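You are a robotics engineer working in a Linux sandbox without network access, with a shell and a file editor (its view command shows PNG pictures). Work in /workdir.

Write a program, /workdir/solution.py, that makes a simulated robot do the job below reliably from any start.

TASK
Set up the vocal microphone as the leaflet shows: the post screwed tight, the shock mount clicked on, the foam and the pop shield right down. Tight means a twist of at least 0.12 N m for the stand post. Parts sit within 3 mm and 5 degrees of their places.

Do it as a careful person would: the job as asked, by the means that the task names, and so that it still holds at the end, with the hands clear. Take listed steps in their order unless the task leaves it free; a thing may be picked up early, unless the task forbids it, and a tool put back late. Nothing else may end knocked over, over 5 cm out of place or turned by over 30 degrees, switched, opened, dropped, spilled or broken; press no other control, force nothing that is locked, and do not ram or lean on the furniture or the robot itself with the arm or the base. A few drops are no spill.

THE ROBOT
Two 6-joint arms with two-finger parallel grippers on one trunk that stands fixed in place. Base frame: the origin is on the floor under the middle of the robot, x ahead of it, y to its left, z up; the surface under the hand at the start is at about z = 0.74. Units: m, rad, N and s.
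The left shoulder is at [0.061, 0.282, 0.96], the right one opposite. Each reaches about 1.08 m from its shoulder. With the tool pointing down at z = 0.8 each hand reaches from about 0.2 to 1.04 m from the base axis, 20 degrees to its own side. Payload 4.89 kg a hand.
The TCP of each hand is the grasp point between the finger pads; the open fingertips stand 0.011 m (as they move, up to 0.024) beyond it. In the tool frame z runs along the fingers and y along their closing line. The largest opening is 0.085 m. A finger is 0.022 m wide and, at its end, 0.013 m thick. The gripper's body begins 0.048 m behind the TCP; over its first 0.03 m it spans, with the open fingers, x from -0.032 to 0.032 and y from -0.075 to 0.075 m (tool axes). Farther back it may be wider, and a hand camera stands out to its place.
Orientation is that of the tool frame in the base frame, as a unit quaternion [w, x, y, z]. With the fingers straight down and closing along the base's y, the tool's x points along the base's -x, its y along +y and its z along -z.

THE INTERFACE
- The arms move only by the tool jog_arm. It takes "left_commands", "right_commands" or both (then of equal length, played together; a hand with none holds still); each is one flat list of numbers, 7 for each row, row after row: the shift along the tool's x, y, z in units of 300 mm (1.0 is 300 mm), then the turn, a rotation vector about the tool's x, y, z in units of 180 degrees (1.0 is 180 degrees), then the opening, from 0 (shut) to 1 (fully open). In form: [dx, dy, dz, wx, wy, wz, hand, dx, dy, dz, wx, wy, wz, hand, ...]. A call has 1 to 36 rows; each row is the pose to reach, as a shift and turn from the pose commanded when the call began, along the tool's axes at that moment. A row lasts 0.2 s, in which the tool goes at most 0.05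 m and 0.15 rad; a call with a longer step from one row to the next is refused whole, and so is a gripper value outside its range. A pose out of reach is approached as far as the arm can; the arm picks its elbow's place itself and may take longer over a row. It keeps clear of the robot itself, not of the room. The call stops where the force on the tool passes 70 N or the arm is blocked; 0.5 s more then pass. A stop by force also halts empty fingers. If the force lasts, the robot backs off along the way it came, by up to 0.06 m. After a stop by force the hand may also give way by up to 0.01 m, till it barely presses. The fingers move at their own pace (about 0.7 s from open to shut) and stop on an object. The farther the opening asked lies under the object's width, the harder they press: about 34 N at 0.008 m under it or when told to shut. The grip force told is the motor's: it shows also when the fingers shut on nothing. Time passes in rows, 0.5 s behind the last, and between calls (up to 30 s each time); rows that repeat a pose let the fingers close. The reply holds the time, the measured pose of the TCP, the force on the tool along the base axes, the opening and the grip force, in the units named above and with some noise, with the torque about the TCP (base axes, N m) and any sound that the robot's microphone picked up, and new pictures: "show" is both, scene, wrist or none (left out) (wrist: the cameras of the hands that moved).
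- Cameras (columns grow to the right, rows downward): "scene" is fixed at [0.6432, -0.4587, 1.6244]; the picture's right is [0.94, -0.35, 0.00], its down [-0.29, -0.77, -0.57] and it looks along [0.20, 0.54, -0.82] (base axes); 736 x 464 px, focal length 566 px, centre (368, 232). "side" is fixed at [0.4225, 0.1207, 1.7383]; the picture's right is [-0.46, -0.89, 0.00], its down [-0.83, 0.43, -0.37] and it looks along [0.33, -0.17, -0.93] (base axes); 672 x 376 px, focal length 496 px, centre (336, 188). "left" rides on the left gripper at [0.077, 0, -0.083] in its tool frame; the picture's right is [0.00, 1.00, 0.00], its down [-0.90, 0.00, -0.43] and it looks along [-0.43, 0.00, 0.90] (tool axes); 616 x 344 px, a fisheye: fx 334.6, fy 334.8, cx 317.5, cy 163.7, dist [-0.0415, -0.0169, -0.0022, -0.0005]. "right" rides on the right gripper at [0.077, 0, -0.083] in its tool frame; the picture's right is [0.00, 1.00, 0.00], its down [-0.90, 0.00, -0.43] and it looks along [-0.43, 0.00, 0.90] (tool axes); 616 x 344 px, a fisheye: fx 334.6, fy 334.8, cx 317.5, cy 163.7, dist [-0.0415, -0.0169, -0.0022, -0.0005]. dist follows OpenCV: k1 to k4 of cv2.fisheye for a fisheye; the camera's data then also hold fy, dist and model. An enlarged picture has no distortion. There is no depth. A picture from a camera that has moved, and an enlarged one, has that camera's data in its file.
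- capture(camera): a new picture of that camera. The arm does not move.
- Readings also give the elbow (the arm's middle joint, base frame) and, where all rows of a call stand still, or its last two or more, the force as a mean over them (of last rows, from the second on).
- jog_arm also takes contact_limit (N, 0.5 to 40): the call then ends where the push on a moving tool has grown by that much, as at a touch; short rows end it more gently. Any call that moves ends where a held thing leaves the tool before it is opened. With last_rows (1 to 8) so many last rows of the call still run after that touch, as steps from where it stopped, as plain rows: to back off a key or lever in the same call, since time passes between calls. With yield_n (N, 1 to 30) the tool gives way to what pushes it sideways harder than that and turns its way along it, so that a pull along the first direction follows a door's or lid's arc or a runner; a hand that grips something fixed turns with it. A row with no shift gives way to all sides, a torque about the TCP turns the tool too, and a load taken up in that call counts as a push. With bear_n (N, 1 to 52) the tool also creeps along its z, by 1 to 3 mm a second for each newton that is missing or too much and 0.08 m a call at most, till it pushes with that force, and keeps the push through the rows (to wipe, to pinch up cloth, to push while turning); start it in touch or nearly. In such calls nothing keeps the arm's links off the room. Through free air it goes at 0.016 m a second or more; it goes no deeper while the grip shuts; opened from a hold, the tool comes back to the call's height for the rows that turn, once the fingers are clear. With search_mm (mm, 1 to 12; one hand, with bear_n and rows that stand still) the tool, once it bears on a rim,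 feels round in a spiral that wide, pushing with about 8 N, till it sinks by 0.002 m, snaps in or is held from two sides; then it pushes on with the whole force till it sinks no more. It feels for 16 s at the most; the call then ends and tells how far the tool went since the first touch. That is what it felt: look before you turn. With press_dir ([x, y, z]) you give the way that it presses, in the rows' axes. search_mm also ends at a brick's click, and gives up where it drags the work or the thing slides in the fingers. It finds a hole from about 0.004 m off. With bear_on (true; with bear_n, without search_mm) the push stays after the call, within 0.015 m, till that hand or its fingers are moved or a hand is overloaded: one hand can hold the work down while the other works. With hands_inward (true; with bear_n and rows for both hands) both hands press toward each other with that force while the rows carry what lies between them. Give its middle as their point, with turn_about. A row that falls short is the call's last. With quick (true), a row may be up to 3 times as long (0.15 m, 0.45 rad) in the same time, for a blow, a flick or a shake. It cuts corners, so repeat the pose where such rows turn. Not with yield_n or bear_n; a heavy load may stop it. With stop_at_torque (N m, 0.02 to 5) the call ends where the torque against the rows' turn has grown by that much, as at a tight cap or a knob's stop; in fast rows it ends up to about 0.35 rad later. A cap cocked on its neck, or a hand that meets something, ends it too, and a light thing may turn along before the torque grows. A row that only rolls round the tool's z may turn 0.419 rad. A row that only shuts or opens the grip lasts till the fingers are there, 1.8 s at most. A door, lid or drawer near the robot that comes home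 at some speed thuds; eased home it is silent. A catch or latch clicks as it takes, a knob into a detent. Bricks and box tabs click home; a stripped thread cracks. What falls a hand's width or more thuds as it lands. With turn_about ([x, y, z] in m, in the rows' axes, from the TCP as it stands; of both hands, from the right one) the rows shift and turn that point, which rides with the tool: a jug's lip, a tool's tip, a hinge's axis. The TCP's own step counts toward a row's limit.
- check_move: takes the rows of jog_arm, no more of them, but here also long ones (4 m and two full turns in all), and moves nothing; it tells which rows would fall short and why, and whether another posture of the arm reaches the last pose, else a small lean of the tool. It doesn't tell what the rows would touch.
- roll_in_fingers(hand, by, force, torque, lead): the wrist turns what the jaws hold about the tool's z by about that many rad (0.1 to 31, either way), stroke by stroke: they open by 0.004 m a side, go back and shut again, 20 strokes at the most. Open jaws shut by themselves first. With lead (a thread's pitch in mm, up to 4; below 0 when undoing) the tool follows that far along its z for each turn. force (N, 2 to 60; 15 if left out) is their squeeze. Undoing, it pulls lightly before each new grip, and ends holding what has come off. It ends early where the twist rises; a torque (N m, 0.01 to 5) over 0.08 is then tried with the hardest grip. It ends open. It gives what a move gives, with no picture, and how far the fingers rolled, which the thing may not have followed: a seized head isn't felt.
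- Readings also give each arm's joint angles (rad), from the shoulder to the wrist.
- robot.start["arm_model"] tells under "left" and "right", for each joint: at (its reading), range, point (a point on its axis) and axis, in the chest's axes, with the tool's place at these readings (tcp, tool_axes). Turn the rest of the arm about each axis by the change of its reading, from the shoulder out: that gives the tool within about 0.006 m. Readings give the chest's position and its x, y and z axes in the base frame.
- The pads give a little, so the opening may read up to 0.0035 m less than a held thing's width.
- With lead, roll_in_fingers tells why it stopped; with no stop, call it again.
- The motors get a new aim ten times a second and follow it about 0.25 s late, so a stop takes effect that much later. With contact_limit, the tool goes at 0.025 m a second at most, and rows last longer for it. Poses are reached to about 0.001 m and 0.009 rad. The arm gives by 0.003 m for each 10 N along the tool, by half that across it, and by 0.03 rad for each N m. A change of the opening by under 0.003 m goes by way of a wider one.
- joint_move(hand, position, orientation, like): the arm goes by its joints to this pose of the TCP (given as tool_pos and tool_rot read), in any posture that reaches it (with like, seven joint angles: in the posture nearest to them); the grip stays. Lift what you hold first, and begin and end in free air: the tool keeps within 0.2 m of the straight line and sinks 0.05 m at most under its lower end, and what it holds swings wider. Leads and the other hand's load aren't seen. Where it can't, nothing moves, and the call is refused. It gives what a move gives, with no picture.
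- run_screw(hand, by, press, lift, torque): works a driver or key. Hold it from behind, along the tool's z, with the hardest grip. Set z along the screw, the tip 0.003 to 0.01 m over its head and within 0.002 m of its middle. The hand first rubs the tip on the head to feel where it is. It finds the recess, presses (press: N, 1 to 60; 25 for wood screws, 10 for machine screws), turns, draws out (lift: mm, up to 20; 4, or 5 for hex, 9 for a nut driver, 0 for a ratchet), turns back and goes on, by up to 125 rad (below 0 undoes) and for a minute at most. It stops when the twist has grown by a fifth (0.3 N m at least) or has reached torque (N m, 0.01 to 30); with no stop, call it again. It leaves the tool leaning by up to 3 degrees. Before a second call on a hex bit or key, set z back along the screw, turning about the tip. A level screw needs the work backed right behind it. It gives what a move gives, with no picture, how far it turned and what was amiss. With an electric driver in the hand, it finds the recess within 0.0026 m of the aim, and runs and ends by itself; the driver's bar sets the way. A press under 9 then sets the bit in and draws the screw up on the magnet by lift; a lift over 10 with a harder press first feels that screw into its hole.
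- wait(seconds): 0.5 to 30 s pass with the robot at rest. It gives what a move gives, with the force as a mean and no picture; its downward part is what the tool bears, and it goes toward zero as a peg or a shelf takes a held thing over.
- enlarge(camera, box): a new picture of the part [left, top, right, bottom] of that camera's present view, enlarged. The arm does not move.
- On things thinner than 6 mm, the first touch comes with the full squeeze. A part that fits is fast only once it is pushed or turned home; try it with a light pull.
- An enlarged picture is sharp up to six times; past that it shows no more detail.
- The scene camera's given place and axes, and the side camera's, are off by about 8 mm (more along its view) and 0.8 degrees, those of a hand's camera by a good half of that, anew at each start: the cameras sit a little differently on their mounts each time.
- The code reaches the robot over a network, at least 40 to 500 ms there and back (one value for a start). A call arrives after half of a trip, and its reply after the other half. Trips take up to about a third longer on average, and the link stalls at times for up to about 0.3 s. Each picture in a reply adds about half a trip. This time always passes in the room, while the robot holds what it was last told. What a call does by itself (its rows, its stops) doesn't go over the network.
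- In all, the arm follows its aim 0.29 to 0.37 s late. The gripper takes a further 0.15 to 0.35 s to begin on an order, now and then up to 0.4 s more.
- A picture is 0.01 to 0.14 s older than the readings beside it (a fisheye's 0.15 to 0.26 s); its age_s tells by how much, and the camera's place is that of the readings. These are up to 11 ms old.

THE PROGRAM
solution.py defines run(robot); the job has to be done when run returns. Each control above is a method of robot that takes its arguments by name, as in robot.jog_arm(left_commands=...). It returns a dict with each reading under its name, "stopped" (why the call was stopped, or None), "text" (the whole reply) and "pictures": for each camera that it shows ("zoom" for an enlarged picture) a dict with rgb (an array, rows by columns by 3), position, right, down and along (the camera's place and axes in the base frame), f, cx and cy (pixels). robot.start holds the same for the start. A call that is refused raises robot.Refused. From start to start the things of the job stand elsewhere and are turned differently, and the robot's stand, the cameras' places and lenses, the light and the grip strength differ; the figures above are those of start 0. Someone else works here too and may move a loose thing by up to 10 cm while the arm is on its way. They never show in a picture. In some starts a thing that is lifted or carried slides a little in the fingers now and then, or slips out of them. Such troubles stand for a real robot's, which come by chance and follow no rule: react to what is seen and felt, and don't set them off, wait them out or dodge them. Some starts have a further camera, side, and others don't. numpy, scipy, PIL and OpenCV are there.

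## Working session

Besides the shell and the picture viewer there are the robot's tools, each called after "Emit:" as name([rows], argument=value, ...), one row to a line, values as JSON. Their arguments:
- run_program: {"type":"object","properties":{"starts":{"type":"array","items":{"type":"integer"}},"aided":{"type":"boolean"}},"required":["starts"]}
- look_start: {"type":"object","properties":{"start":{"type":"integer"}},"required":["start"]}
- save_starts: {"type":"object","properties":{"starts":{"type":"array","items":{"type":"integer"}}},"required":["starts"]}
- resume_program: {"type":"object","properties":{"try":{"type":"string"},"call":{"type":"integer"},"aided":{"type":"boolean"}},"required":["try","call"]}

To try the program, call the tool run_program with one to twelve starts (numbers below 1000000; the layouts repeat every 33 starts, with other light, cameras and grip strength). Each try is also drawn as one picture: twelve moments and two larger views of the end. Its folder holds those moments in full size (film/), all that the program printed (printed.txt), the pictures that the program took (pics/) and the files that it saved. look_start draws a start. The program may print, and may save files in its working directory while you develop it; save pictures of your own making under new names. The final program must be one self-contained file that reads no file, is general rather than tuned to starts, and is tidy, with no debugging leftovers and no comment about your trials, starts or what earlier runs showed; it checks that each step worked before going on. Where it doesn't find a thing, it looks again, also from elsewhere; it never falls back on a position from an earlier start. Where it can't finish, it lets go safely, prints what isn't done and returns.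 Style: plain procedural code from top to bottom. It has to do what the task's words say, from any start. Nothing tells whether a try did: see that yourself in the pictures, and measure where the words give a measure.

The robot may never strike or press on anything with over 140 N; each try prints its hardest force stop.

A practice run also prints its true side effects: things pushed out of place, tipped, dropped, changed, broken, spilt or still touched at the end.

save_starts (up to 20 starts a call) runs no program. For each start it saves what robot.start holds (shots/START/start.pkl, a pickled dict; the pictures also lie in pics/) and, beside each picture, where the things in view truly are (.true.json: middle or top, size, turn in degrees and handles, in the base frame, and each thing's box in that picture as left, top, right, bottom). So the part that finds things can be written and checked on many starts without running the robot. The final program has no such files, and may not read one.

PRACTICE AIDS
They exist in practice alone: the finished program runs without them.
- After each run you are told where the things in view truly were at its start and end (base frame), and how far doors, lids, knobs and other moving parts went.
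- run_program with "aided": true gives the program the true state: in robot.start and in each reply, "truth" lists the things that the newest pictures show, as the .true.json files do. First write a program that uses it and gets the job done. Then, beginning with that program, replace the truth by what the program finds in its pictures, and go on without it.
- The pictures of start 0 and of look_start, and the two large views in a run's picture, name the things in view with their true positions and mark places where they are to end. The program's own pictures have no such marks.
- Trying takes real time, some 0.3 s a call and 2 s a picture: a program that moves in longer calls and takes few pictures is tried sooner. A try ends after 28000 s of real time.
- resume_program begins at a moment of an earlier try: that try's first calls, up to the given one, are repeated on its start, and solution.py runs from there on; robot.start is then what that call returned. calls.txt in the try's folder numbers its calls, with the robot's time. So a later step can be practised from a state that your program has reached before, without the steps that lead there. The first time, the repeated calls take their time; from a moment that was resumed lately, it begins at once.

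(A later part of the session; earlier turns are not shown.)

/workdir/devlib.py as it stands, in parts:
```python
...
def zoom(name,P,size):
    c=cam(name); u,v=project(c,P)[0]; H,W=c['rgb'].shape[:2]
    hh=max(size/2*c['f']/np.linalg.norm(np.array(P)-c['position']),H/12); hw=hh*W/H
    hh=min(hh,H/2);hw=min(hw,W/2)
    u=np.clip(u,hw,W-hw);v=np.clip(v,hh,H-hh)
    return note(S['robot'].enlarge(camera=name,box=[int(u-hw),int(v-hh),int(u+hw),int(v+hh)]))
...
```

View /workdir/v/a.png

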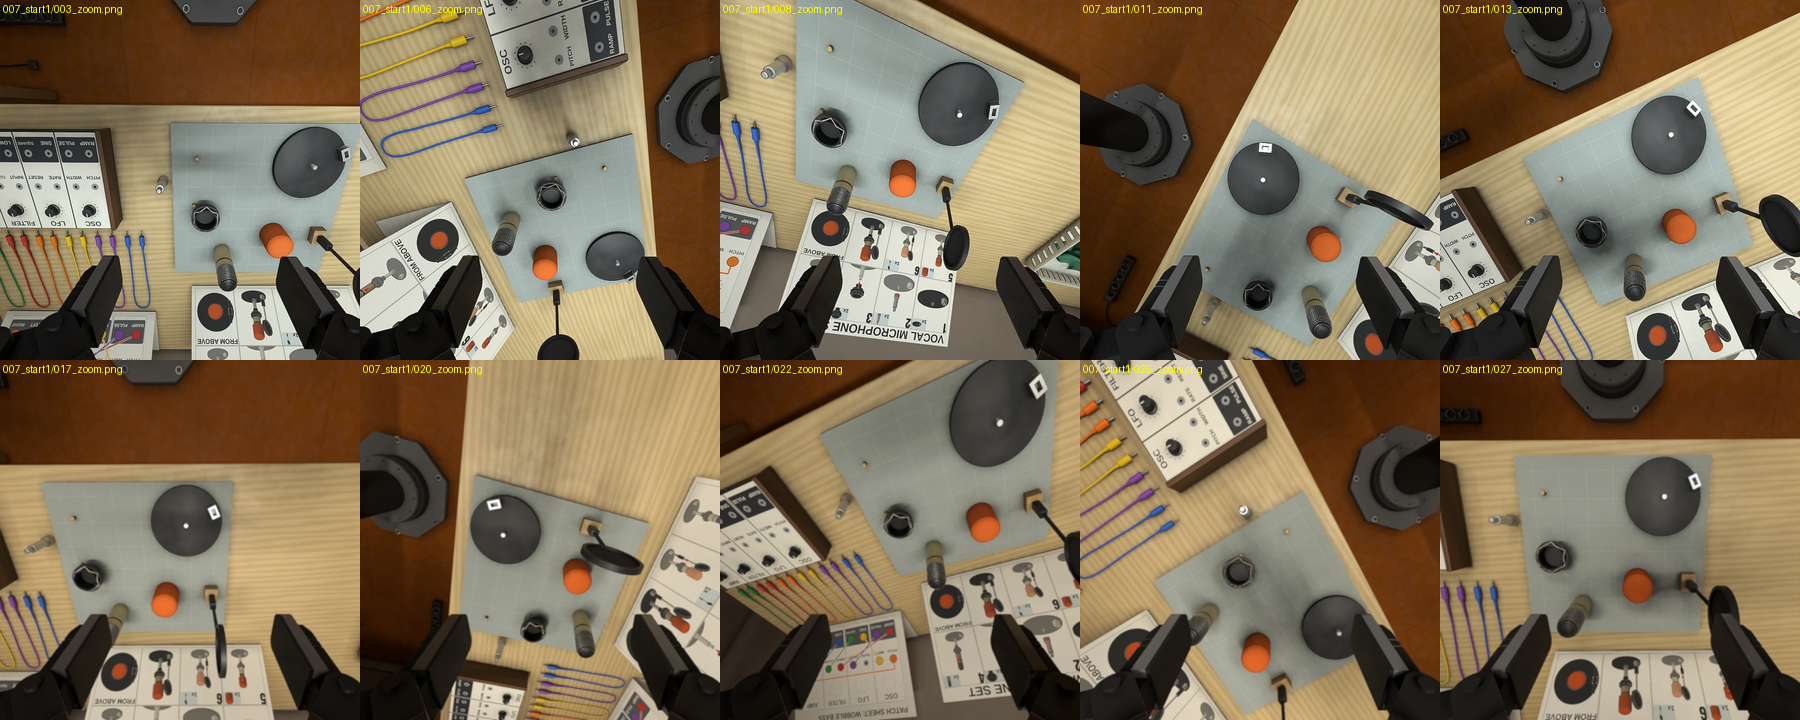

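View /workdir/v/b.png

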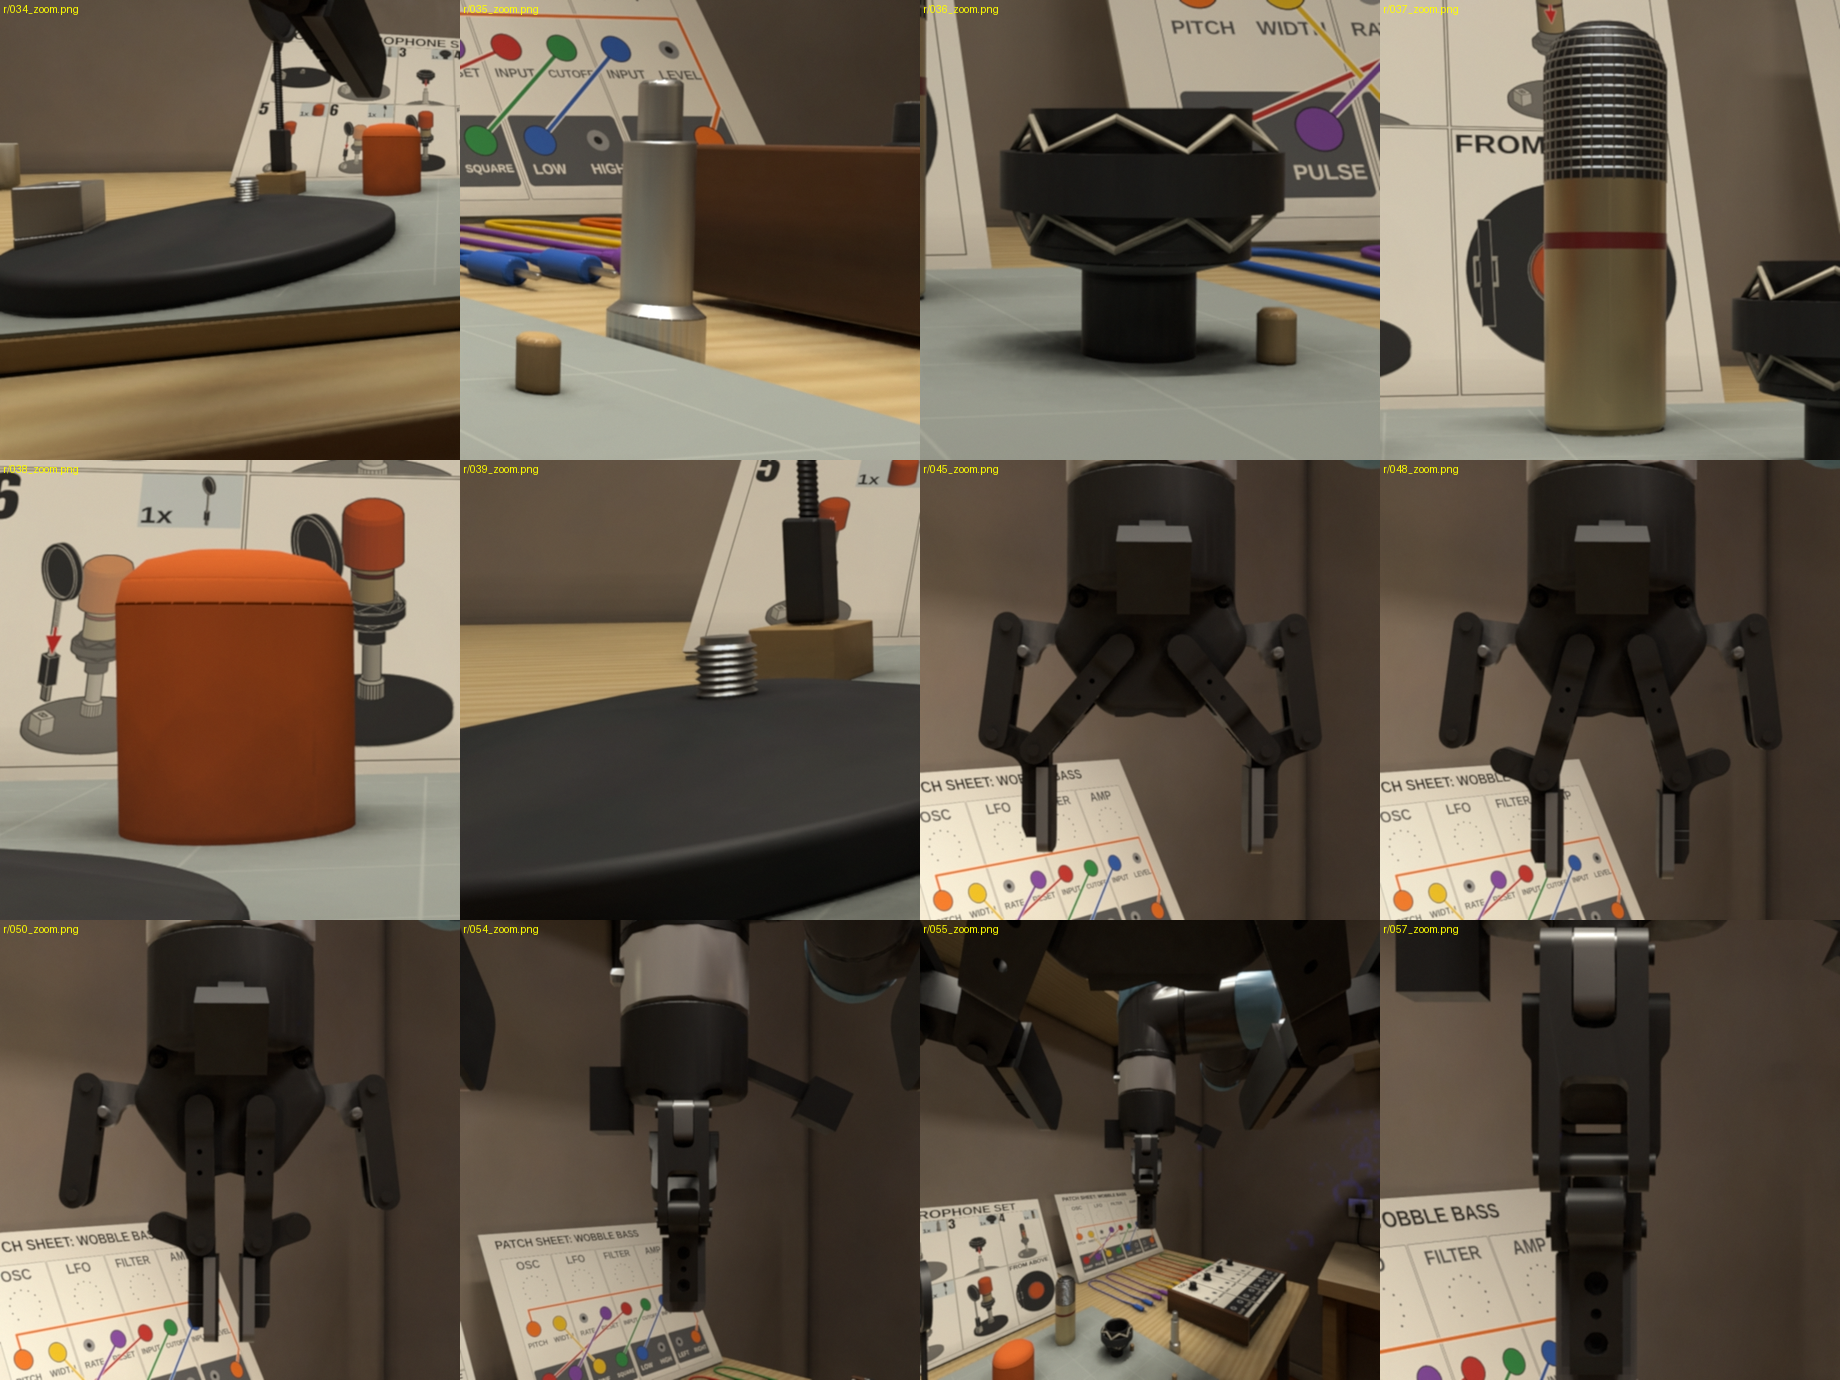

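```bash
cd /workdir; cat > off.py <<'E'
import json,glob,numpy as np,cv2
from PIL import Image
from scipy.spatial.transform import Rotation as Rot
from scipy.optimize import least_squares
np.set_printoptions(precision=4,suppress=True,linewidth=160)
def load(f,hand=None):
    c=json.load(open(f[:-4]+'.json')); c['rgb']=np.array(Image.open(f).convert('RGB'))
    c['C0']=np.array(c['position']); R=np.array([c['right'],c['down'],c['along']]).T; c['R0']=Rot.from_matrix(R).as_matrix(); c['hand']=hand; c['file']=f
    c['C'],c['R']=c['C0'],c['R0']
    return c
def corr(c,d):
    c['R']=c['R0']@Rot.from_rotvec(d[:3]).as_matrix(); c['C']=c['C0']+c['R0']@d[3:6]
def rays(c,uv,fs=1,off=0):
    d=np.c_[(uv[:,0]-c['cx']+off)/c['f']/fs,(uv[:,1]-c['cy']+off)/c['f']/fs,np.ones(len(uv))]@c['R'].T
    return d/np.linalg.norm(d,axis=1,keepdims=True)
def proj(c,P):
    X=(np.asarray(P)-c['C'])@c['R']; return np.stack([c['cx']+c['f']*X[...,0]/X[...,2],c['cy']+c['f']*X[...,1]/X[...,2]],-1)
def calib(V,extra=False,verbose=True):
    sift=cv2.SIFT_create(2500,contrastThreshold=0.02,enable_precise_upscale=True)
    for c in V:
        k,d=sift.detectAndCompute(cv2.cvtColor(c['rgb'],cv2.COLOR_RGB2GRAY),None)
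        c['uv']=np.array([p.pt for p in k]); d=np.sqrt(d/d.sum(1,keepdims=True)); c['d']=d
    M=[]
    for i,a in enumerate(V):
        for b in V[i+1:]:
            ra,rb=rays(a,a['uv']),rays(b,b['uv']); t=b['C']-a['C']; n=np.cross(ra,t); n/=np.linalg.norm(n,axis=1,keepdims=True)
            s=a['d']@b['d'].T; s[np.abs(n@rb.T)>0.05]=0
            j=s.argmax(1); top=np.partition(s,-2,axis=1)[:,-2:]; dd=np.sqrt(np.maximum(2-2*top,0))
            ok=(dd[:,1]<0.75*dd[:,0])&(s.argmax(0)[j]==np.arange(len(j)))&(dd[:,1]<0.45)
            if ok.sum()>8 and np.linalg.norm(t)>0.04: M.append((a,b,a['uv'][ok],b['uv'][j[ok]]))
    def res(x):
        for c in V: corr(c,x[:6] if c['hand']=='left' else x[6:12])
        o=[]
        for a,b,ua,ub in M:
            fs=lambda c:1+(x[12+(c['hand']=='left')] if extra else 0)
            ra,rb=rays(a,ua,fs(a)),rays(b,ub,fs(b)); t=b['C']-a['C']
            na,nb=np.cross(t,ra),np.cross(t,rb)
            o.append((na*rb).sum(1)/np.sqrt((na**2).sum(1)+(nb**2).sum(1))*400)
        return np.r_[np.concatenate(o),x[:12]/0.02]
    x=np.zeros(14 if extra else 12)
    for sc in(3,1,0.4):
        r=least_squares(res,x,loss='cauchy',f_scale=sc,x_scale=0.01); x=r.x
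    e=res(x)
    if verbose: print(len(M),len(e),np.median(abs(e)),(abs(e)<1).mean(),'\n',x*1000,'\n sd',np.sqrt(np.diag(np.linalg.inv(r.jac.T@r.jac)))*0.3*1000)
    return x,M
if __name__=='__main__':
    fs=sorted(glob.glob('runs/007_start1/pics/*zoom.png'))
    V=[load(f,'right' if i<5 else 'left') for i,f in enumerate(fs[:10])]
    import time;t=time.time()
    x,M=calib(V); print(time.time()-t); np.save('cal7.npy',x)
    for c in V: corr(c,np.zeros(6))
    calib(V,True)
    for c in V: corr(c,np.zeros(6))
    calib(V[:5])
    for c in V: corr(c,np.zeros(6))
    calib(V[5:])
    for c in V: corr(c,x[:6] if c['hand']=='left' else x[6:12])
    P=[]
    for a,b,ua,ub in M:
        ra,rb=rays(a,ua),rays(b,ub); t=b['C']-a['C']; n=np.cross(ra,rb); n2=(n*n).sum(1)
        sa=(np.cross(t,rb)*n).sum(1)/n2; gap=abs(n@t)/np.sqrt(n2)
        P.append((a['C']+ra*sa[:,None])[(gap<0.001)&(n2>0.05)&(sa>0.1)])
    P=np.concatenate(P); print(len(P)); h,e=np.histogram(P[:,2],np.arange(0.73,0.81,0.001)); print([(round(float(a),3),int(b)) for a,b in zip(e,h) if b>8])
    im=np.zeros((900,1000,3),np.uint8)
    for p in P:
        if p[2]>0.7: cv2.circle(im,(int((0.5-p[1])*1000),int((1.35-p[0])*1000)),2,[int(v) for v in cv2.applyColorMap(np.uint8([[np.clip((p[2]-0.73)*900,0,255)]]),cv2.COLORMAP_JET)[0,0]],-1)
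    cv2.imwrite('v/a.png',im)
E
python3 off.py
```

```text
43 2253 0.4258312649909367 0.6995117620949844 
 [ 6.49   -5.1827  1.0208  0.7934  4.0952 -0.5339  5.0648 -0.9062 -5.1413 -2.5823 -0.7186 -4.4442] 
 sd [0.287  0.2884 0.2854 0.1637 0.1658 0.1312 0.3913 0.2839 0.2777 0.1591 0.2161 0.1615]
7.248706579208374
43 2253 0.41274714703020043 0.7083888149134487 
 [  4.7241  -5.1994   1.1176   0.8747   3.3039  -4.7083   4.0274  -0.2356  -4.7715  -3.1141  -1.0326 -10.0044  10.9771   8.3205] 
 sd [0.3195 0.322  0.2947 0.181  0.1727 0.5567 0.4103 0.3322 0.3018 0.185  0.2182 0.5157 1.0832 1.1042]
10 491 0.47254964837954827 0.6171079429735234 
 [ 0.      0.      0.      0.      0.      0.      3.2879  0.4324 -7.7698 -3.2018 -0.5477 -3.8871] 
 sd [6.     6.     6.     6.     6.     6.     0.5733 0.5069 0.5529 0.2852 0.293  0.3102]
10 907 0.2548184270055842 0.7772877618522602 
 [ 5.6154 -5.6735  2.3754  1.0238  3.2233 -0.8998  0.      0.      0.      0.      0.      0.    ] 
 sd [0.3846 0.4147 0.4509 0.2365 0.2158 0.1828 6.     6.     6.     6.     6.     6.    ]
818
[(0.737, 11), (0.738, 17), (0.739, 10), (0.74, 10), (0.741, 23), (0.742, 12), (0.743, 15), (0.767, 10), (0.768, 9), (0.778, 9), (0.779, 10), (0.781, 13), (0.783, 9), (0.787, 18), (0.788, 35), (0.789, 13), (0.79, 22), (0.791, 13), (0.792, 13), (0.794, 25), (0.795, 32), (0.796, 20), (0.797, 20), (0.798, 17), (0.799, 10), (0.8, 13), (0.801, 10), (0.802, 11), (0.806, 10)]
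```

View /workdir/v/a.png

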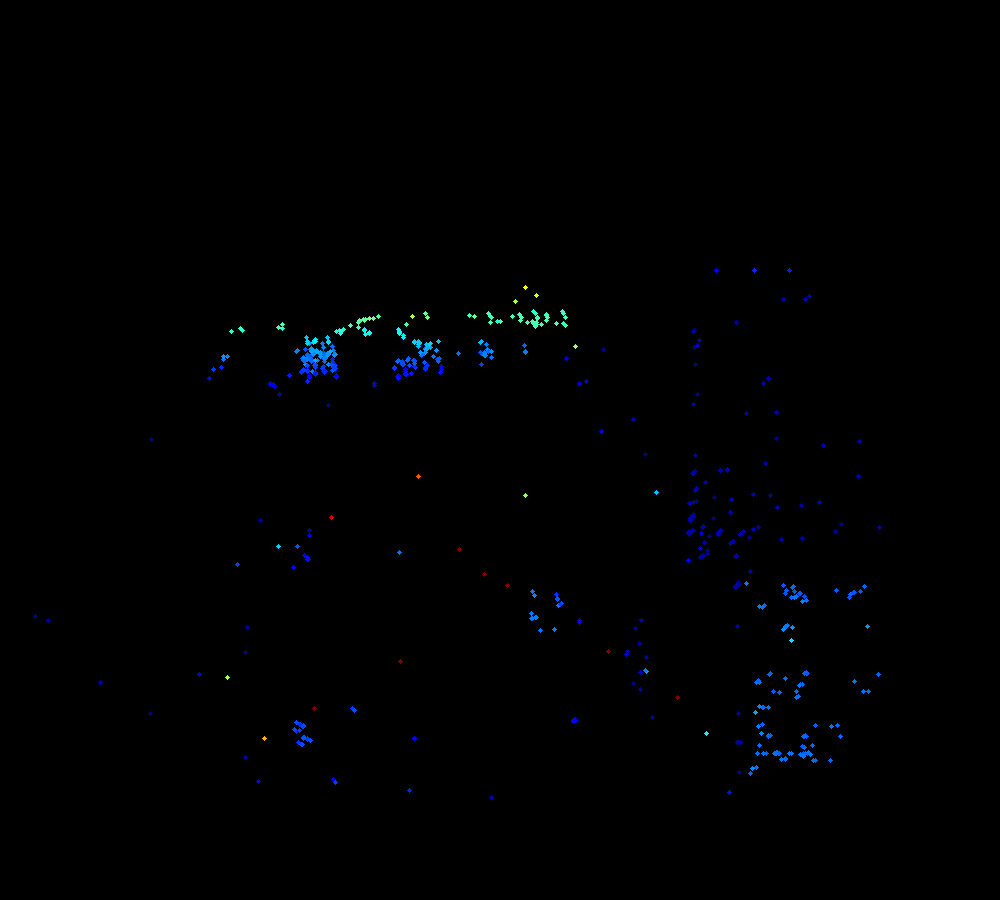

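```bash
cd /workdir; cat > rect.py <<'E'
from off import *
def rect(c,P,w,z0,z1,s,ex=None,ez=(0,0,1),gain=1.0,step=0.005):
    P=np.array(P,float); ez=np.array(ez,float)
    if ex is None:
        v=P-c['C']; ex=np.cross(v,ez); ex/=np.linalg.norm(ex)
    xs=np.arange(-w,w,1/s); zs=np.arange(z1,z0,-1/s)
    G=P+xs[None,:,None]*ex+zs[:,None,None]*ez
    uv=proj(c,G).astype(np.float32)-0.5
    im=cv2.remap(c['rgb'],uv[...,0],uv[...,1],cv2.INTER_CUBIC)
    im=(255*(im/255.)**gain).astype(np.uint8).copy(); ov=im.copy()
    for k in range(int(np.ceil(-w/step)),int(w/step)+1):
        x=int(round((k*step+w)*s)); cv2.line(ov,(x,0),(x,len(zs)),(0,255,255),1)
        if k%2==0: cv2.putText(im,str(round(k*step*1000)),(x+1,10),0,0.35,(255,255,0)); cv2.putText(ov,str(round(k*step*1000)),(x+1,10),0,0.35,(255,255,0))
    for k in range(int(np.ceil(z0/step)),int(z1/step)+1):
        y=int(round((z1-k*step)*s)); cv2.line(ov,(0,y),(len(xs),y),(0,255,255),1)
        if k%2==0: cv2.putText(im,str(round(k*step*1000)),(0,y-1),0,0.35,(255,255,0)); cv2.putText(ov,str(round(k*step*1000)),(0,y-1),0,0.35,(255,255,0))
    return cv2.addWeighted(im,0.7,ov,0.3,0)
def hcat(L):
    H=max(i.shape[0] for i in L); return np.hstack([np.pad(i,((0,H-i.shape[0]),(0,4),(0,0))) for i in L])
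def vcat(L):
    W=max(i.shape[1] for i in L); return np.vstack([np.pad(i,((0,4),(0,W-i.shape[1]),(0,0))) for i in L])
if __name__=='__main__':
    x=np.load('cal7.npy'); L=lambda n:(lambda c:(corr(c,x[:6]),c)[1])(load(f'runs/007_start1/pics/{n:03d}_zoom.png'))
    a=hcat([rect(L(35),(0.679,-0.145,0.74),0.015,-0.002,0.08,8000),rect(L(36),(0.745,-0.056,0.752),0.033,-0.005,0.06,10000,gain=0.6),rect(L(37),(0.848,-0.013,0.752),0.025,-0.005,0.13,5000),rect(L(38),(0.801,0.1,0.752),0.033,-0.005,0.075,8000)])
    b=hcat([rect(L(34),(0.64,0.147,0.752),0.08,-0.015,0.045,7000,gain=0.6),rect(L(39),(0.64,0.147,0.752),0.02,0,0.04,12000,gain=0.7)])
    Image.fromarray(vcat([a,b])).save('v/a.png')
    P=(0.6191,-0.0008,1.0311)
    a=hcat([rect(L(n),P,0.085,-0.03,0.15,3000,gain=0.5) for n in(45,48,50)]); b=hcat([rect(L(54),(0.6209,0.0018,1.0297),0.12,-0.03,0.2,3000,gain=0.5),rect(L(55),(0.6209,0.0018,1.0297),0.25,-0.03,0.4,1600,gain=0.7,step=0.025)])
    Image.fromarray(vcat([a,b])).save('v/b.png')
E
python3 rect.py
```

```text
(no output)
```

View /workdir/v/a.png

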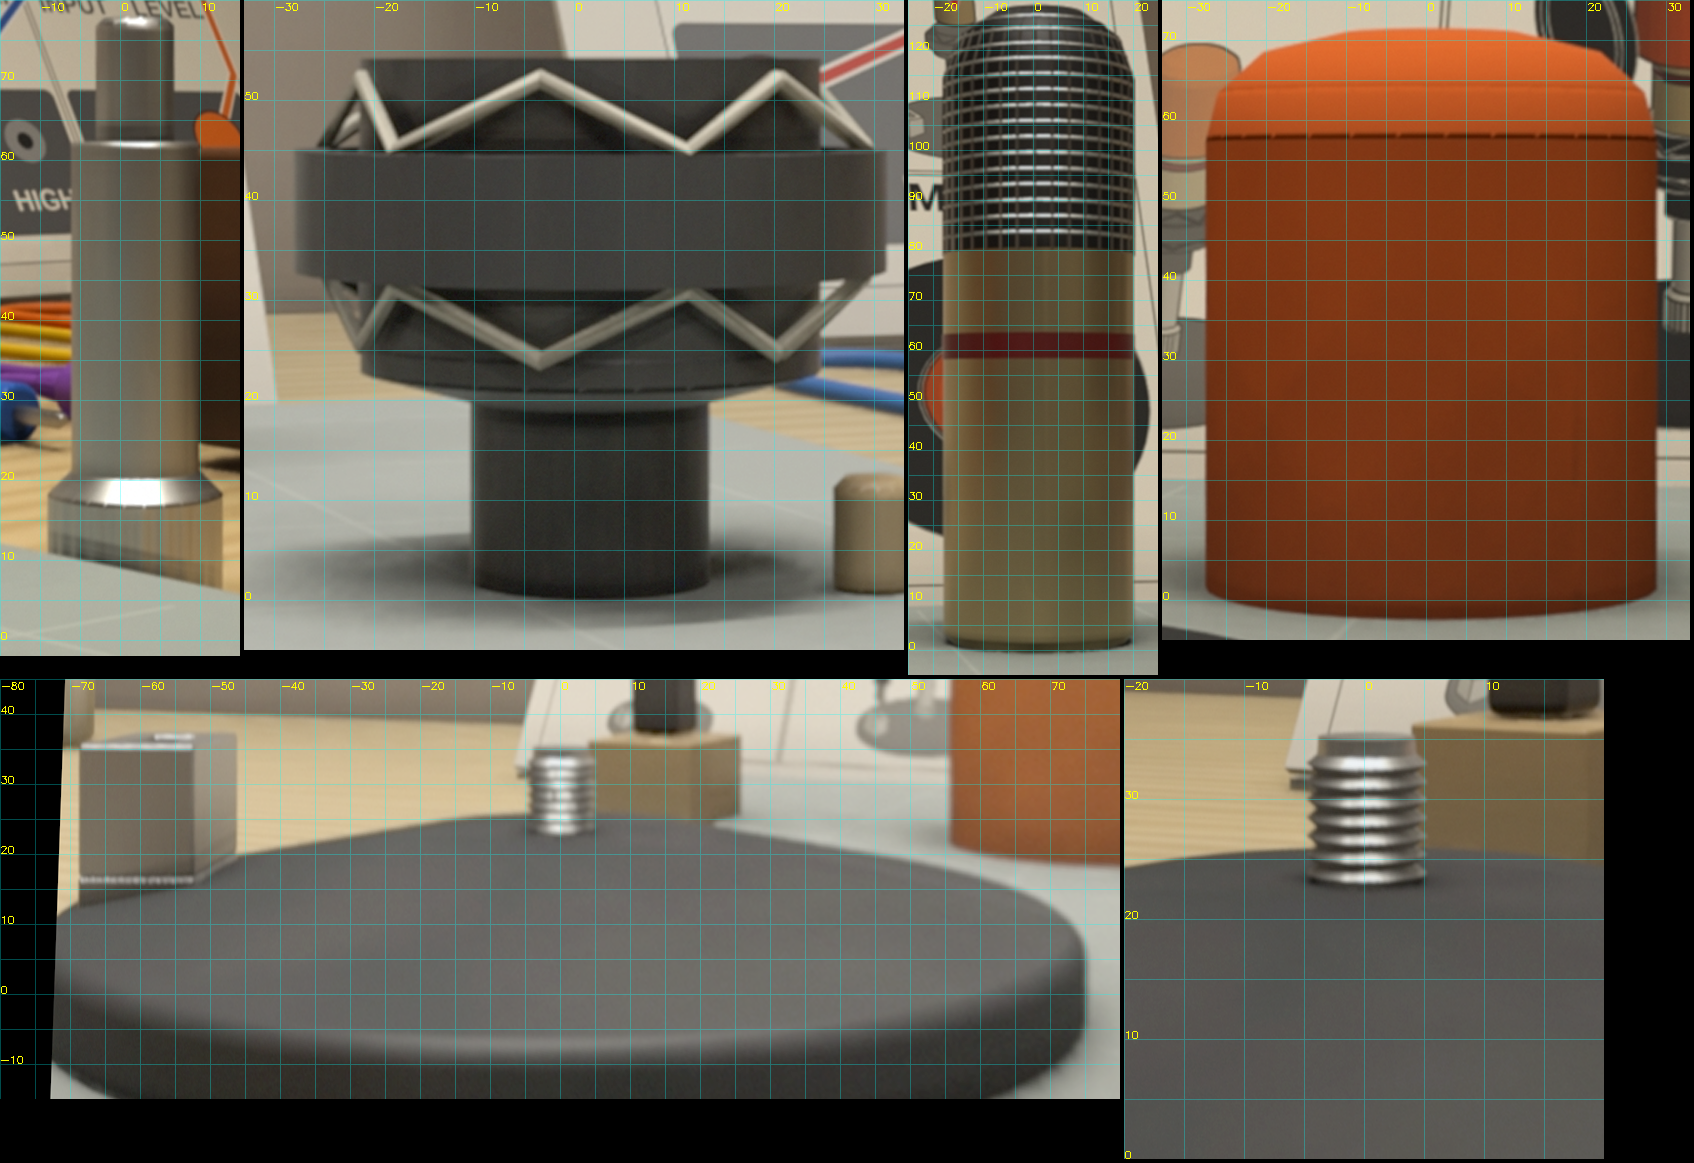

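View /workdir/v/b.png

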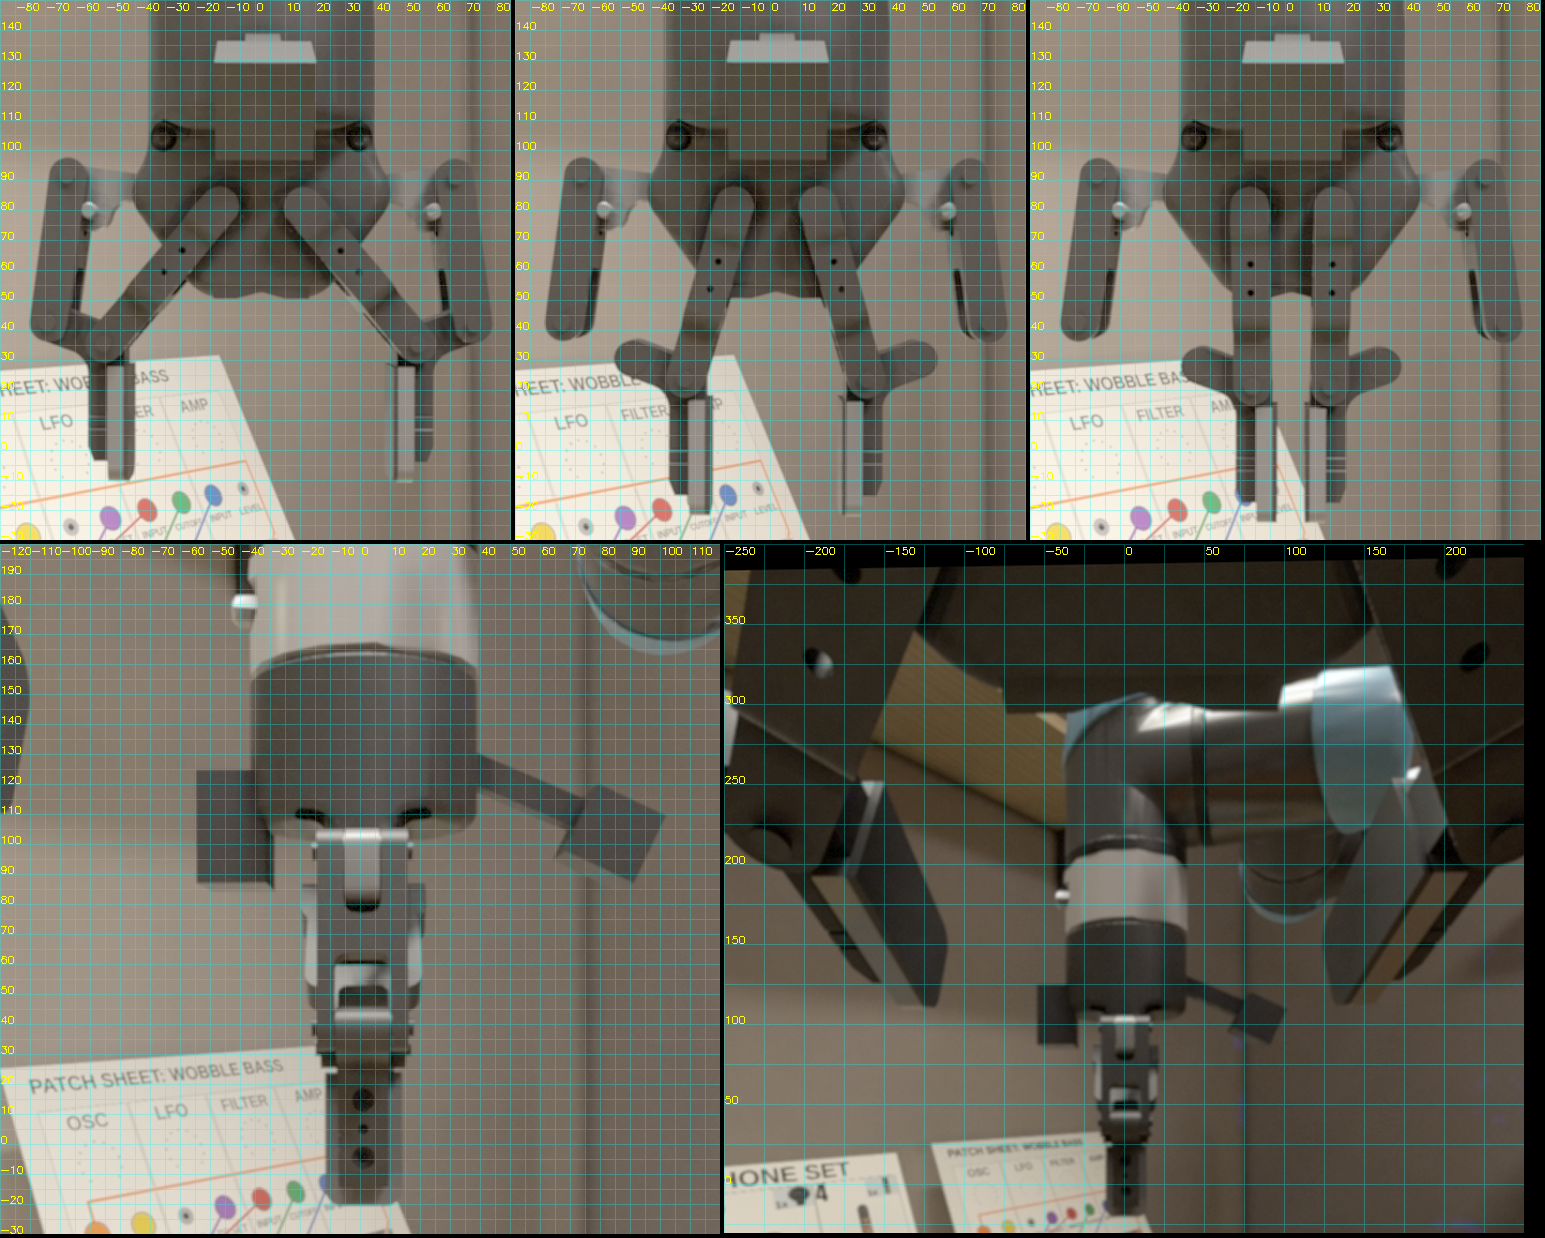

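```bash
cd /workdir; tail -2 runs/006_start1/calls.txt; cat > t.py <<'E'
from rect import *
x=np.load('cal7.npy')
def L(run,n,h):
    c=load(f'runs/{run}/pics/{n:03d}_zoom.png'); corr(c,x[:6] if h=='l' else x[6:]); return c
a=np.radians(115); ez=np.array([np.cos(a),np.sin(a),0]); ex=np.cross(ez,[0,0,1])
o=[rect(L(r,n,h),(0.64,0.147,0.786),0.02,-0.01,0.075,8000,ex=ex,ez=ez) for r,n,h in(('004_start1',5,'r'),('004_start1',15,'r'),('007_start1',11,'r'),('007_start1',20,'l'))]
Image.fromarray(hcat(o)).save('v/a.png')
E
python3 t.py
```

```text
78 235.3 s jog_arm
79 235.4 s enlarge
```

View /workdir/v/a.png

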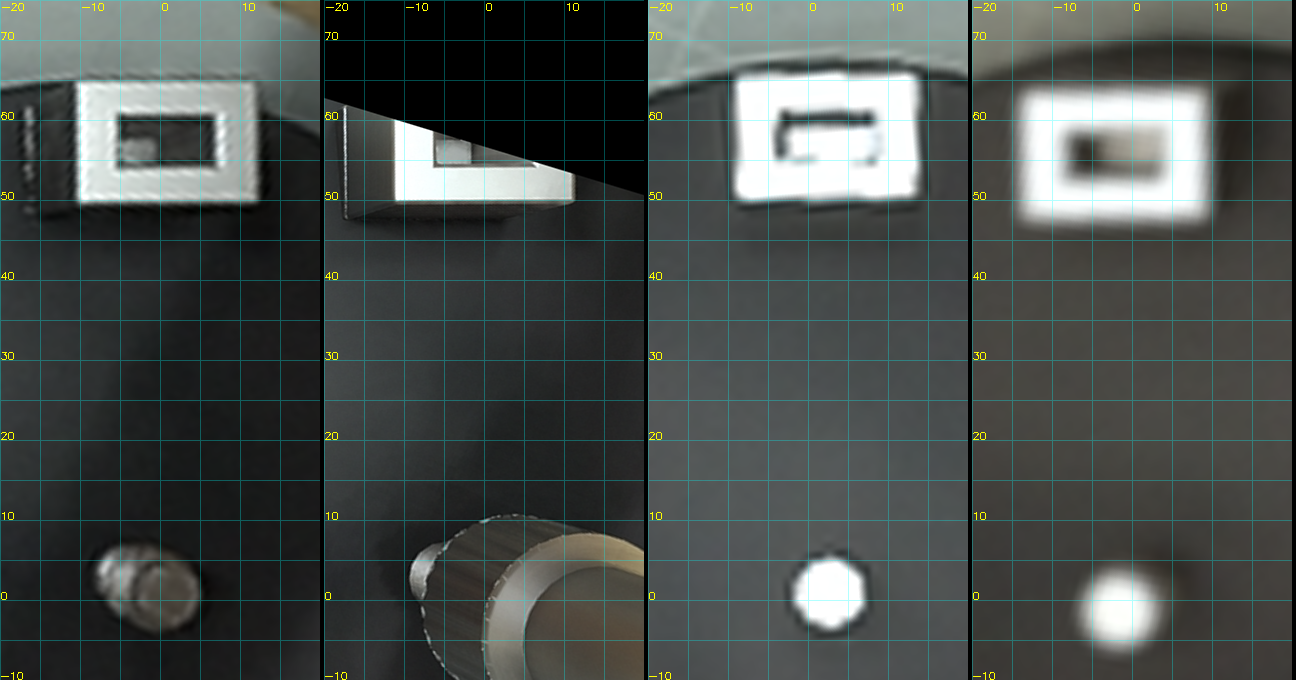

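```bash
cd /workdir; mkdir -p src; cat > src/b_shapes.py <<'E'
# ---------------------------------------------------------------- shapes

def turned(outline, creases=(), frame=None):
    """A solid of revolution from its (radius, height) outline in mm, bottom first."""
    outline = np.array(outline, float)
    low = outline[:, 1].min() - 20
    size = (int(4 * (outline[:, 1].max() + 20 - low)), int(4 * (outline[:, 0].max() + 20)))
    solid = np.zeros(size, np.uint8)
    cv2.fillPoly(solid, [np.round((outline - [0, low]) * 64).astype(np.int32)], 1, shift=4)
    depth = (cv2.distanceTransform(1 - solid, cv2.DIST_L2, 5)
             - cv2.distanceTransform(solid, cv2.DIST_L2, 5)) / 4000
    return dict(outline=outline * MM, creases=creases, depth=depth, low=low * MM,
                frame=np.eye(4) if frame is None else frame)


def block(middle, size, hollow=False):
    """A box in mm; a hollow one is cut out of the other pieces."""
    return dict(half=np.array(size) * MM / 2, hollow=hollow, frame=frame_of(np.array(middle) * MM))


def distance_to(pieces, points):
    """Signed distance from points, in the shape's own frame, to its surface."""
    result = np.full(points.shape[:-1], 1.0)
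    for piece in pieces:
        local = to_local(piece['frame'], points)
        if 'half' in piece:
            over = np.abs(local) - piece['half']
            gap = norm(np.maximum(over, 0), axis=-1) + np.minimum(over.max(-1), 0)
        else:
            table = piece['depth']
            row, col = (local[..., 2] - piece['low']) * 4000, np.hypot(local[..., 0], local[..., 1]) * 4000
            i, j = np.clip(row, 0, len(table) - 1), np.minimum(col, table.shape[1] - 1)
            gap = table[(i + 0.5).astype(int), (j + 0.5).astype(int)] + np.hypot(row - i, col - j) / 4000
        result = np.maximum(result, -gap) if piece.get('hollow') else np.minimum(result, gap)
    return result


def line_points(a, b, spacing):
    count = max(1, round(norm(b - a) / spacing))
    points = a + np.outer((np.arange(count) + 0.5) / count, b - a)
    return points, np.tile(unit(b - a), (count, 1))


def piece_edges(piece, eye, spacing):
    """Points and tangents of the lines that a piece may show from the eye, in its own frame."""
    if 'half' in piece:
        corners = np.array(list(product((-1, 1), repeat=3))) * piece['half']
        return [line_points(a, b, spacing) for a, b in combinations(corners, 2) if (a != b).sum() == 1]
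    outline, edges = piece['outline'], []
    normals = unit(np.diff(outline, axis=0)[:, ::-1] * [1, -1])
    reach, bearing = max(np.hypot(*eye[:2]), 1e-6), np.arctan2(eye[1], eye[0])
    # A face of the outline looks at the eye where slope * cos(angle) exceeds its level.
    slope, level = normals[:, 0] * reach, (normals * (outline[:-1] - [0, eye[2]])).sum(1)
    for k, (radius, height) in enumerate(outline[:-1]):
        if abs(level[k]) < slope[k]:
            for angle in bearing + np.arccos(level[k] / slope[k]) * np.array([-1, 1]):
                a, b = (np.array([r * np.cos(angle), r * np.sin(angle), z]) for r, z in outline[k:k + 2])
                edges.append(line_points(a, b, spacing))
        if radius > 0:
            angles = np.linspace(0, 2 * np.pi, max(12, round(2 * np.pi * radius / spacing)), endpoint=False)
            if k not in piece['creases']:
                angles = angles[(slope[k] * np.cos(angles) > level[k]) != (slope[k - 1] * np.cos(angles) > level[k - 1])]
            c, s = np.cos(angles + bearing), np.sin(angles + bearing)
            edges.append((np.c_[radius * c, radius * s, height + 0 * c], np.c_[-s, c, 0 * c]))
    return edges


def visible_edges(pieces, eye, spacing):
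    """Edge points that the eye sees, their normals across the line of sight (pointing out
    of the shape on its outline), and which of them lie on the outline."""
    points, tangents = [], []
    for piece in pieces:
        for p, t in piece_edges(piece, to_local(piece['frame'], eye), spacing):
            points.append(to_world(piece['frame'], p))
            tangents.append(t @ piece['frame'][:3, :3].T)
    points, tangents = np.concatenate(points), np.concatenate(tangents)
    sight = unit(eye - points)
    across = np.cross(tangents, sight)
    ray = points[:, None] + sight[:, None] * RAY_STEPS[:, None]
    keep = (norm(across, axis=1) > 0.15) & (distance_to(pieces, ray).min(1) > -0.25 * MM)
    keep &= np.abs(distance_to(pieces, points)) < 0.6 * MM
    points, sight, across = points[keep], sight[keep], unit(across[keep])
    line = points[:, None] + sight[:, None] * np.r_[0, RAY_STEPS, -RAY_STEPS][:, None]
    plus, minus = (distance_to(pieces, line + s * across[:, None]).min(1) for s in (MM, -MM))
    return points, across * np.where(plus < minus, -1, 1)[:, None], np.maximum(plus, minus) > 0.4 * MM
E
cat > src/a_head.py <<'E'
from itertools import combinations, product

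import cv2
import numpy as np
from numpy.linalg import inv, norm
from scipy import ndimage
from scipy.optimize import least_squares
from scipy.spatial import cKDTree
from scipy.spatial.transform import Rotation

MM = 0.001
UP = np.array([0.0, 0.0, 1.0])
RAY_STEPS = np.array([1, 2, 3.5, 5, 7, 10, 13, 17, 22, 28, 35, 43, 52, 64, 80, 100, 130, 160, 190]) * MM


# ---------------------------------------------------------------- frames

def unit(v):
    return v / np.maximum(norm(v, axis=-1, keepdims=True), 1e-12)


def turn(vector):
    return Rotation.from_rotvec(vector).as_matrix()


def frame_of(position, axes=None):
    frame = np.eye(4)
    frame[:3, 3] = position
    if axes is not None:
        frame[:3, :3] = axes
    return frame


def to_world(frame, points):
    return points @ frame[:3, :3].T + frame[:3, 3]


def to_local(frame, points):
    return (points - frame[:3, 3]) @ frame[:3, :3]


E
cat > fit0.py <<'E'
exec(open('src/a_head.py').read()); exec(open('src/b_shapes.py').read())
from off import *
SH=dict(
 base=[turned([(0,0),(70,0),(70,8),(68,10.5),(55,14),(35,18.5),(14,21.5),(4.6,21.5),(4.6,32.5),(4,33.5),(0,33.5)],creases=(9,)),block((-57,0,24),(15,23,20)),block((-57,0,26),(6.6,12.6,16.2),True)],
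 post=[turned([(0,0),(11,0),(11,16),(8,19),(8,60),(4.9,60),(4.9,75),(4,76),(0,76)],creases=(2,3,4))],
 mount=[turned([(0,0),(12,0),(12,18),(23,21),(23,31),(29.5,31),(29.5,43),(23,43),(23,52),(19.5,52),(19.5,24),(0,24)])],
 mic=[turned([(0,0),(18,0),(19,1),(19,57),(19,62),(19,78),(19,112),(16.5,120),(11,124.5),(0,126)],creases=(3,4,5))],
 foam=[turned([(0,55),(19.5,55),(19.5,0),(28,0),(28,56),(26.5,62),(21.5,66),(11,68.5),(0,69)],creases=(2,))])
def measure(c,pieces,T,reach,spacing=0.003,only=None):
    eye=to_local(T,c['C']); P,N,out=visible_edges(pieces,eye,spacing)
    P=to_world(T,P); N=N@T[:3,:3].T
    px=norm(T[:3,3]-c['C'])/c['f']; n=int(reach/px)+3; ts=np.arange(-n,n+1)*px*0.7
    along=np.cross(N,unit(P-c['C']))
    prof=0
    for s in(-1.5,0,1.5):
        uv=(proj(c,P[:,None]+N[:,None]*ts[:,None]+along[:,None]*s*px)-0.5).astype(np.float32)
        prof=prof+cv2.remap(c['rgb'].astype(np.float32),uv[...,0],uv[...,1],cv2.INTER_LINEAR)/3
    ok=((uv>2)&(uv<613)).all((1,2))
    g=norm(ndimage.gaussian_filter1d(prof,1.2,axis=1,order=1,mode='nearest'),axis=2)
    pk=(g[:,1:-1]>=g[:,:-2])&(g[:,1:-1]>g[:,2:])
    w=g[:,1:-1]*pk*np.exp(-(ts[1:-1]/reach)**2)
    k=w.argmax(1)+1; i=np.arange(len(k)); a,b,d=g[i,k-1],g[i,k],g[i,k+1]
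    t=ts[k]+0.5*(a-d)/np.minimum(a-2*b+d,-1e-6)*px*0.7
    ok&=(w.max(1)>3)
    return P[ok],N[ok],t[ok],b[ok],out[ok]
def fit(V,pieces,T,dof=(0,1,2,3,4,5),reaches=(6,6,4,3,2,1.5,1,1)):
    T=T.copy()
    for reach in reaches:
        reach*=MM; H=np.eye(6)*1e-9;g=np.zeros(6)
        for c in V:
            P,N,t,s,out=measure(c,pieces,T,reach)
            J=np.c_[N,np.cross(P-T[:3,3],N)]; w=np.minimum(s,15)/15/(1+(t/reach*3)**2)
            H+=J.T@(J*w[:,None]); g+=J.T@(w*t)
        x=np.zeros(6); d=list(dof); x[d]=np.linalg.solve(H[np.ix_(d,d)]+np.diag([1e-3]*3+[1e-5]*3)[np.ix_(d,d)],g[d])
        T[:3,3]+=x[:3]; T[:3,:3]=turn(x[3:])@T[:3,:3]
    return T
def draw(c,pieces,T,size=300,half=None):
    P,N,out=visible_edges(pieces,to_local(T,c['C']),0.002); uv=proj(c,to_world(T,P))
    m=(uv.min(0)+uv.max(0))/2; h=np.ptp(uv,axis=0).max()*0.6; s=size/2/h
    im=cv2.warpAffine(c['rgb'],np.array([[s,0,size/2-s*(m[0]-0.5)-0.5],[0,s,size/2-s*(m[1]-0.5)-0.5]]),(size,size),flags=cv2.INTER_CUBIC)
    for p,o in zip((uv-m)*s+size/2-0.5,out): cv2.circle(im,tuple(np.round(p*16).astype(int).tolist()),12,(0,255,0) if o else (255,0,255),-1,cv2.LINE_AA,4)
    return im
T1=dict(base=frame_of((0.640,0.147,0.752),turn([0,0,np.radians(-65)])),post=frame_of((0.679,-0.145,0.74)),mount=frame_of((0.745,-0.056,0.752)),mic=frame_of((0.848,-0.013,0.752)),foam=frame_of((0.801,0.1,0.752)))
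if __name__=='__main__':
    fs=sorted(glob.glob('runs/007_start1/pics/*zoom.png'))
    V=[load(f,'right' if i<5 else 'left') for i,f in enumerate(fs[:10])]
    x=np.load('cal7.npy')
    for use in(0,1):
      for c in V:
        corr(c,use*(x[:6] if c['hand']=='left' else x[6:]))
        print(c['hand'],*[np.round((fit([c],SH[n],T1[n],dof=(0,1),reaches=(10,10,6,6,4,3,2,1.5,1))-T1[n])[:2,3]*1000,1) for n in('base','mount','foam')])
      print()
E
python3 fit0.py
```

```text
right [6.8 4. ] [4.2 3.2] [6.1 2.8]
right [0.9 4.9] [-1.9 -0. ] [-0.1  2.4]
right [4.7 6. ] [2.2 6.2] [3.7 5.1]
right [6.8 0.4] [4.8 1.5] [4.8 0.1]
right [7.8 1.3] [4.5 2.9] [5.1 0.9]
left [-0.7  1. ] [-1.2  2.1] [-0.   1.2]
left [ 0.7 -0.9] [1.1 0.2] [ 0.7 -0.4]
left [-0.4  0.3] [-0.4  0.9] [0.2 1.1]
left [-3.3  1.6] [-3.7  0.3] [-2.8  0.9]
left [-1.4  1. ] [-1.3  2.5] [-1.7  1.2]

right [1.4 1.5] [0.8 0.6] [1.4 0.7]
right [1.7 0.1] [ 0.8 -0.8] [ 1.5 -1.3]
right [0.8 0.7] [0.1 0.6] [0.3 0.2]
right [2.  1.9] [1.7 1.7] [1.8 1.7]
right [1.9 1. ] [1.1 0.5] [1.4 0.3]
left [ 0.2 -0.5] [-0.2 -0.6] [ 0.9 -0.7]
left [-1.  -2.2] [-0.7 -1.2] [-0.5 -1.9]
left [ 0.2 -0.1] [ 0.1 -1. ] [ 0.9 -0.3]
left [-1.1  1.7] [-3.5  0.9] [-0.8  1. ]
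left [-0.5 -0. ] [-1.2  2.3] [-0.2 -0.1]
```

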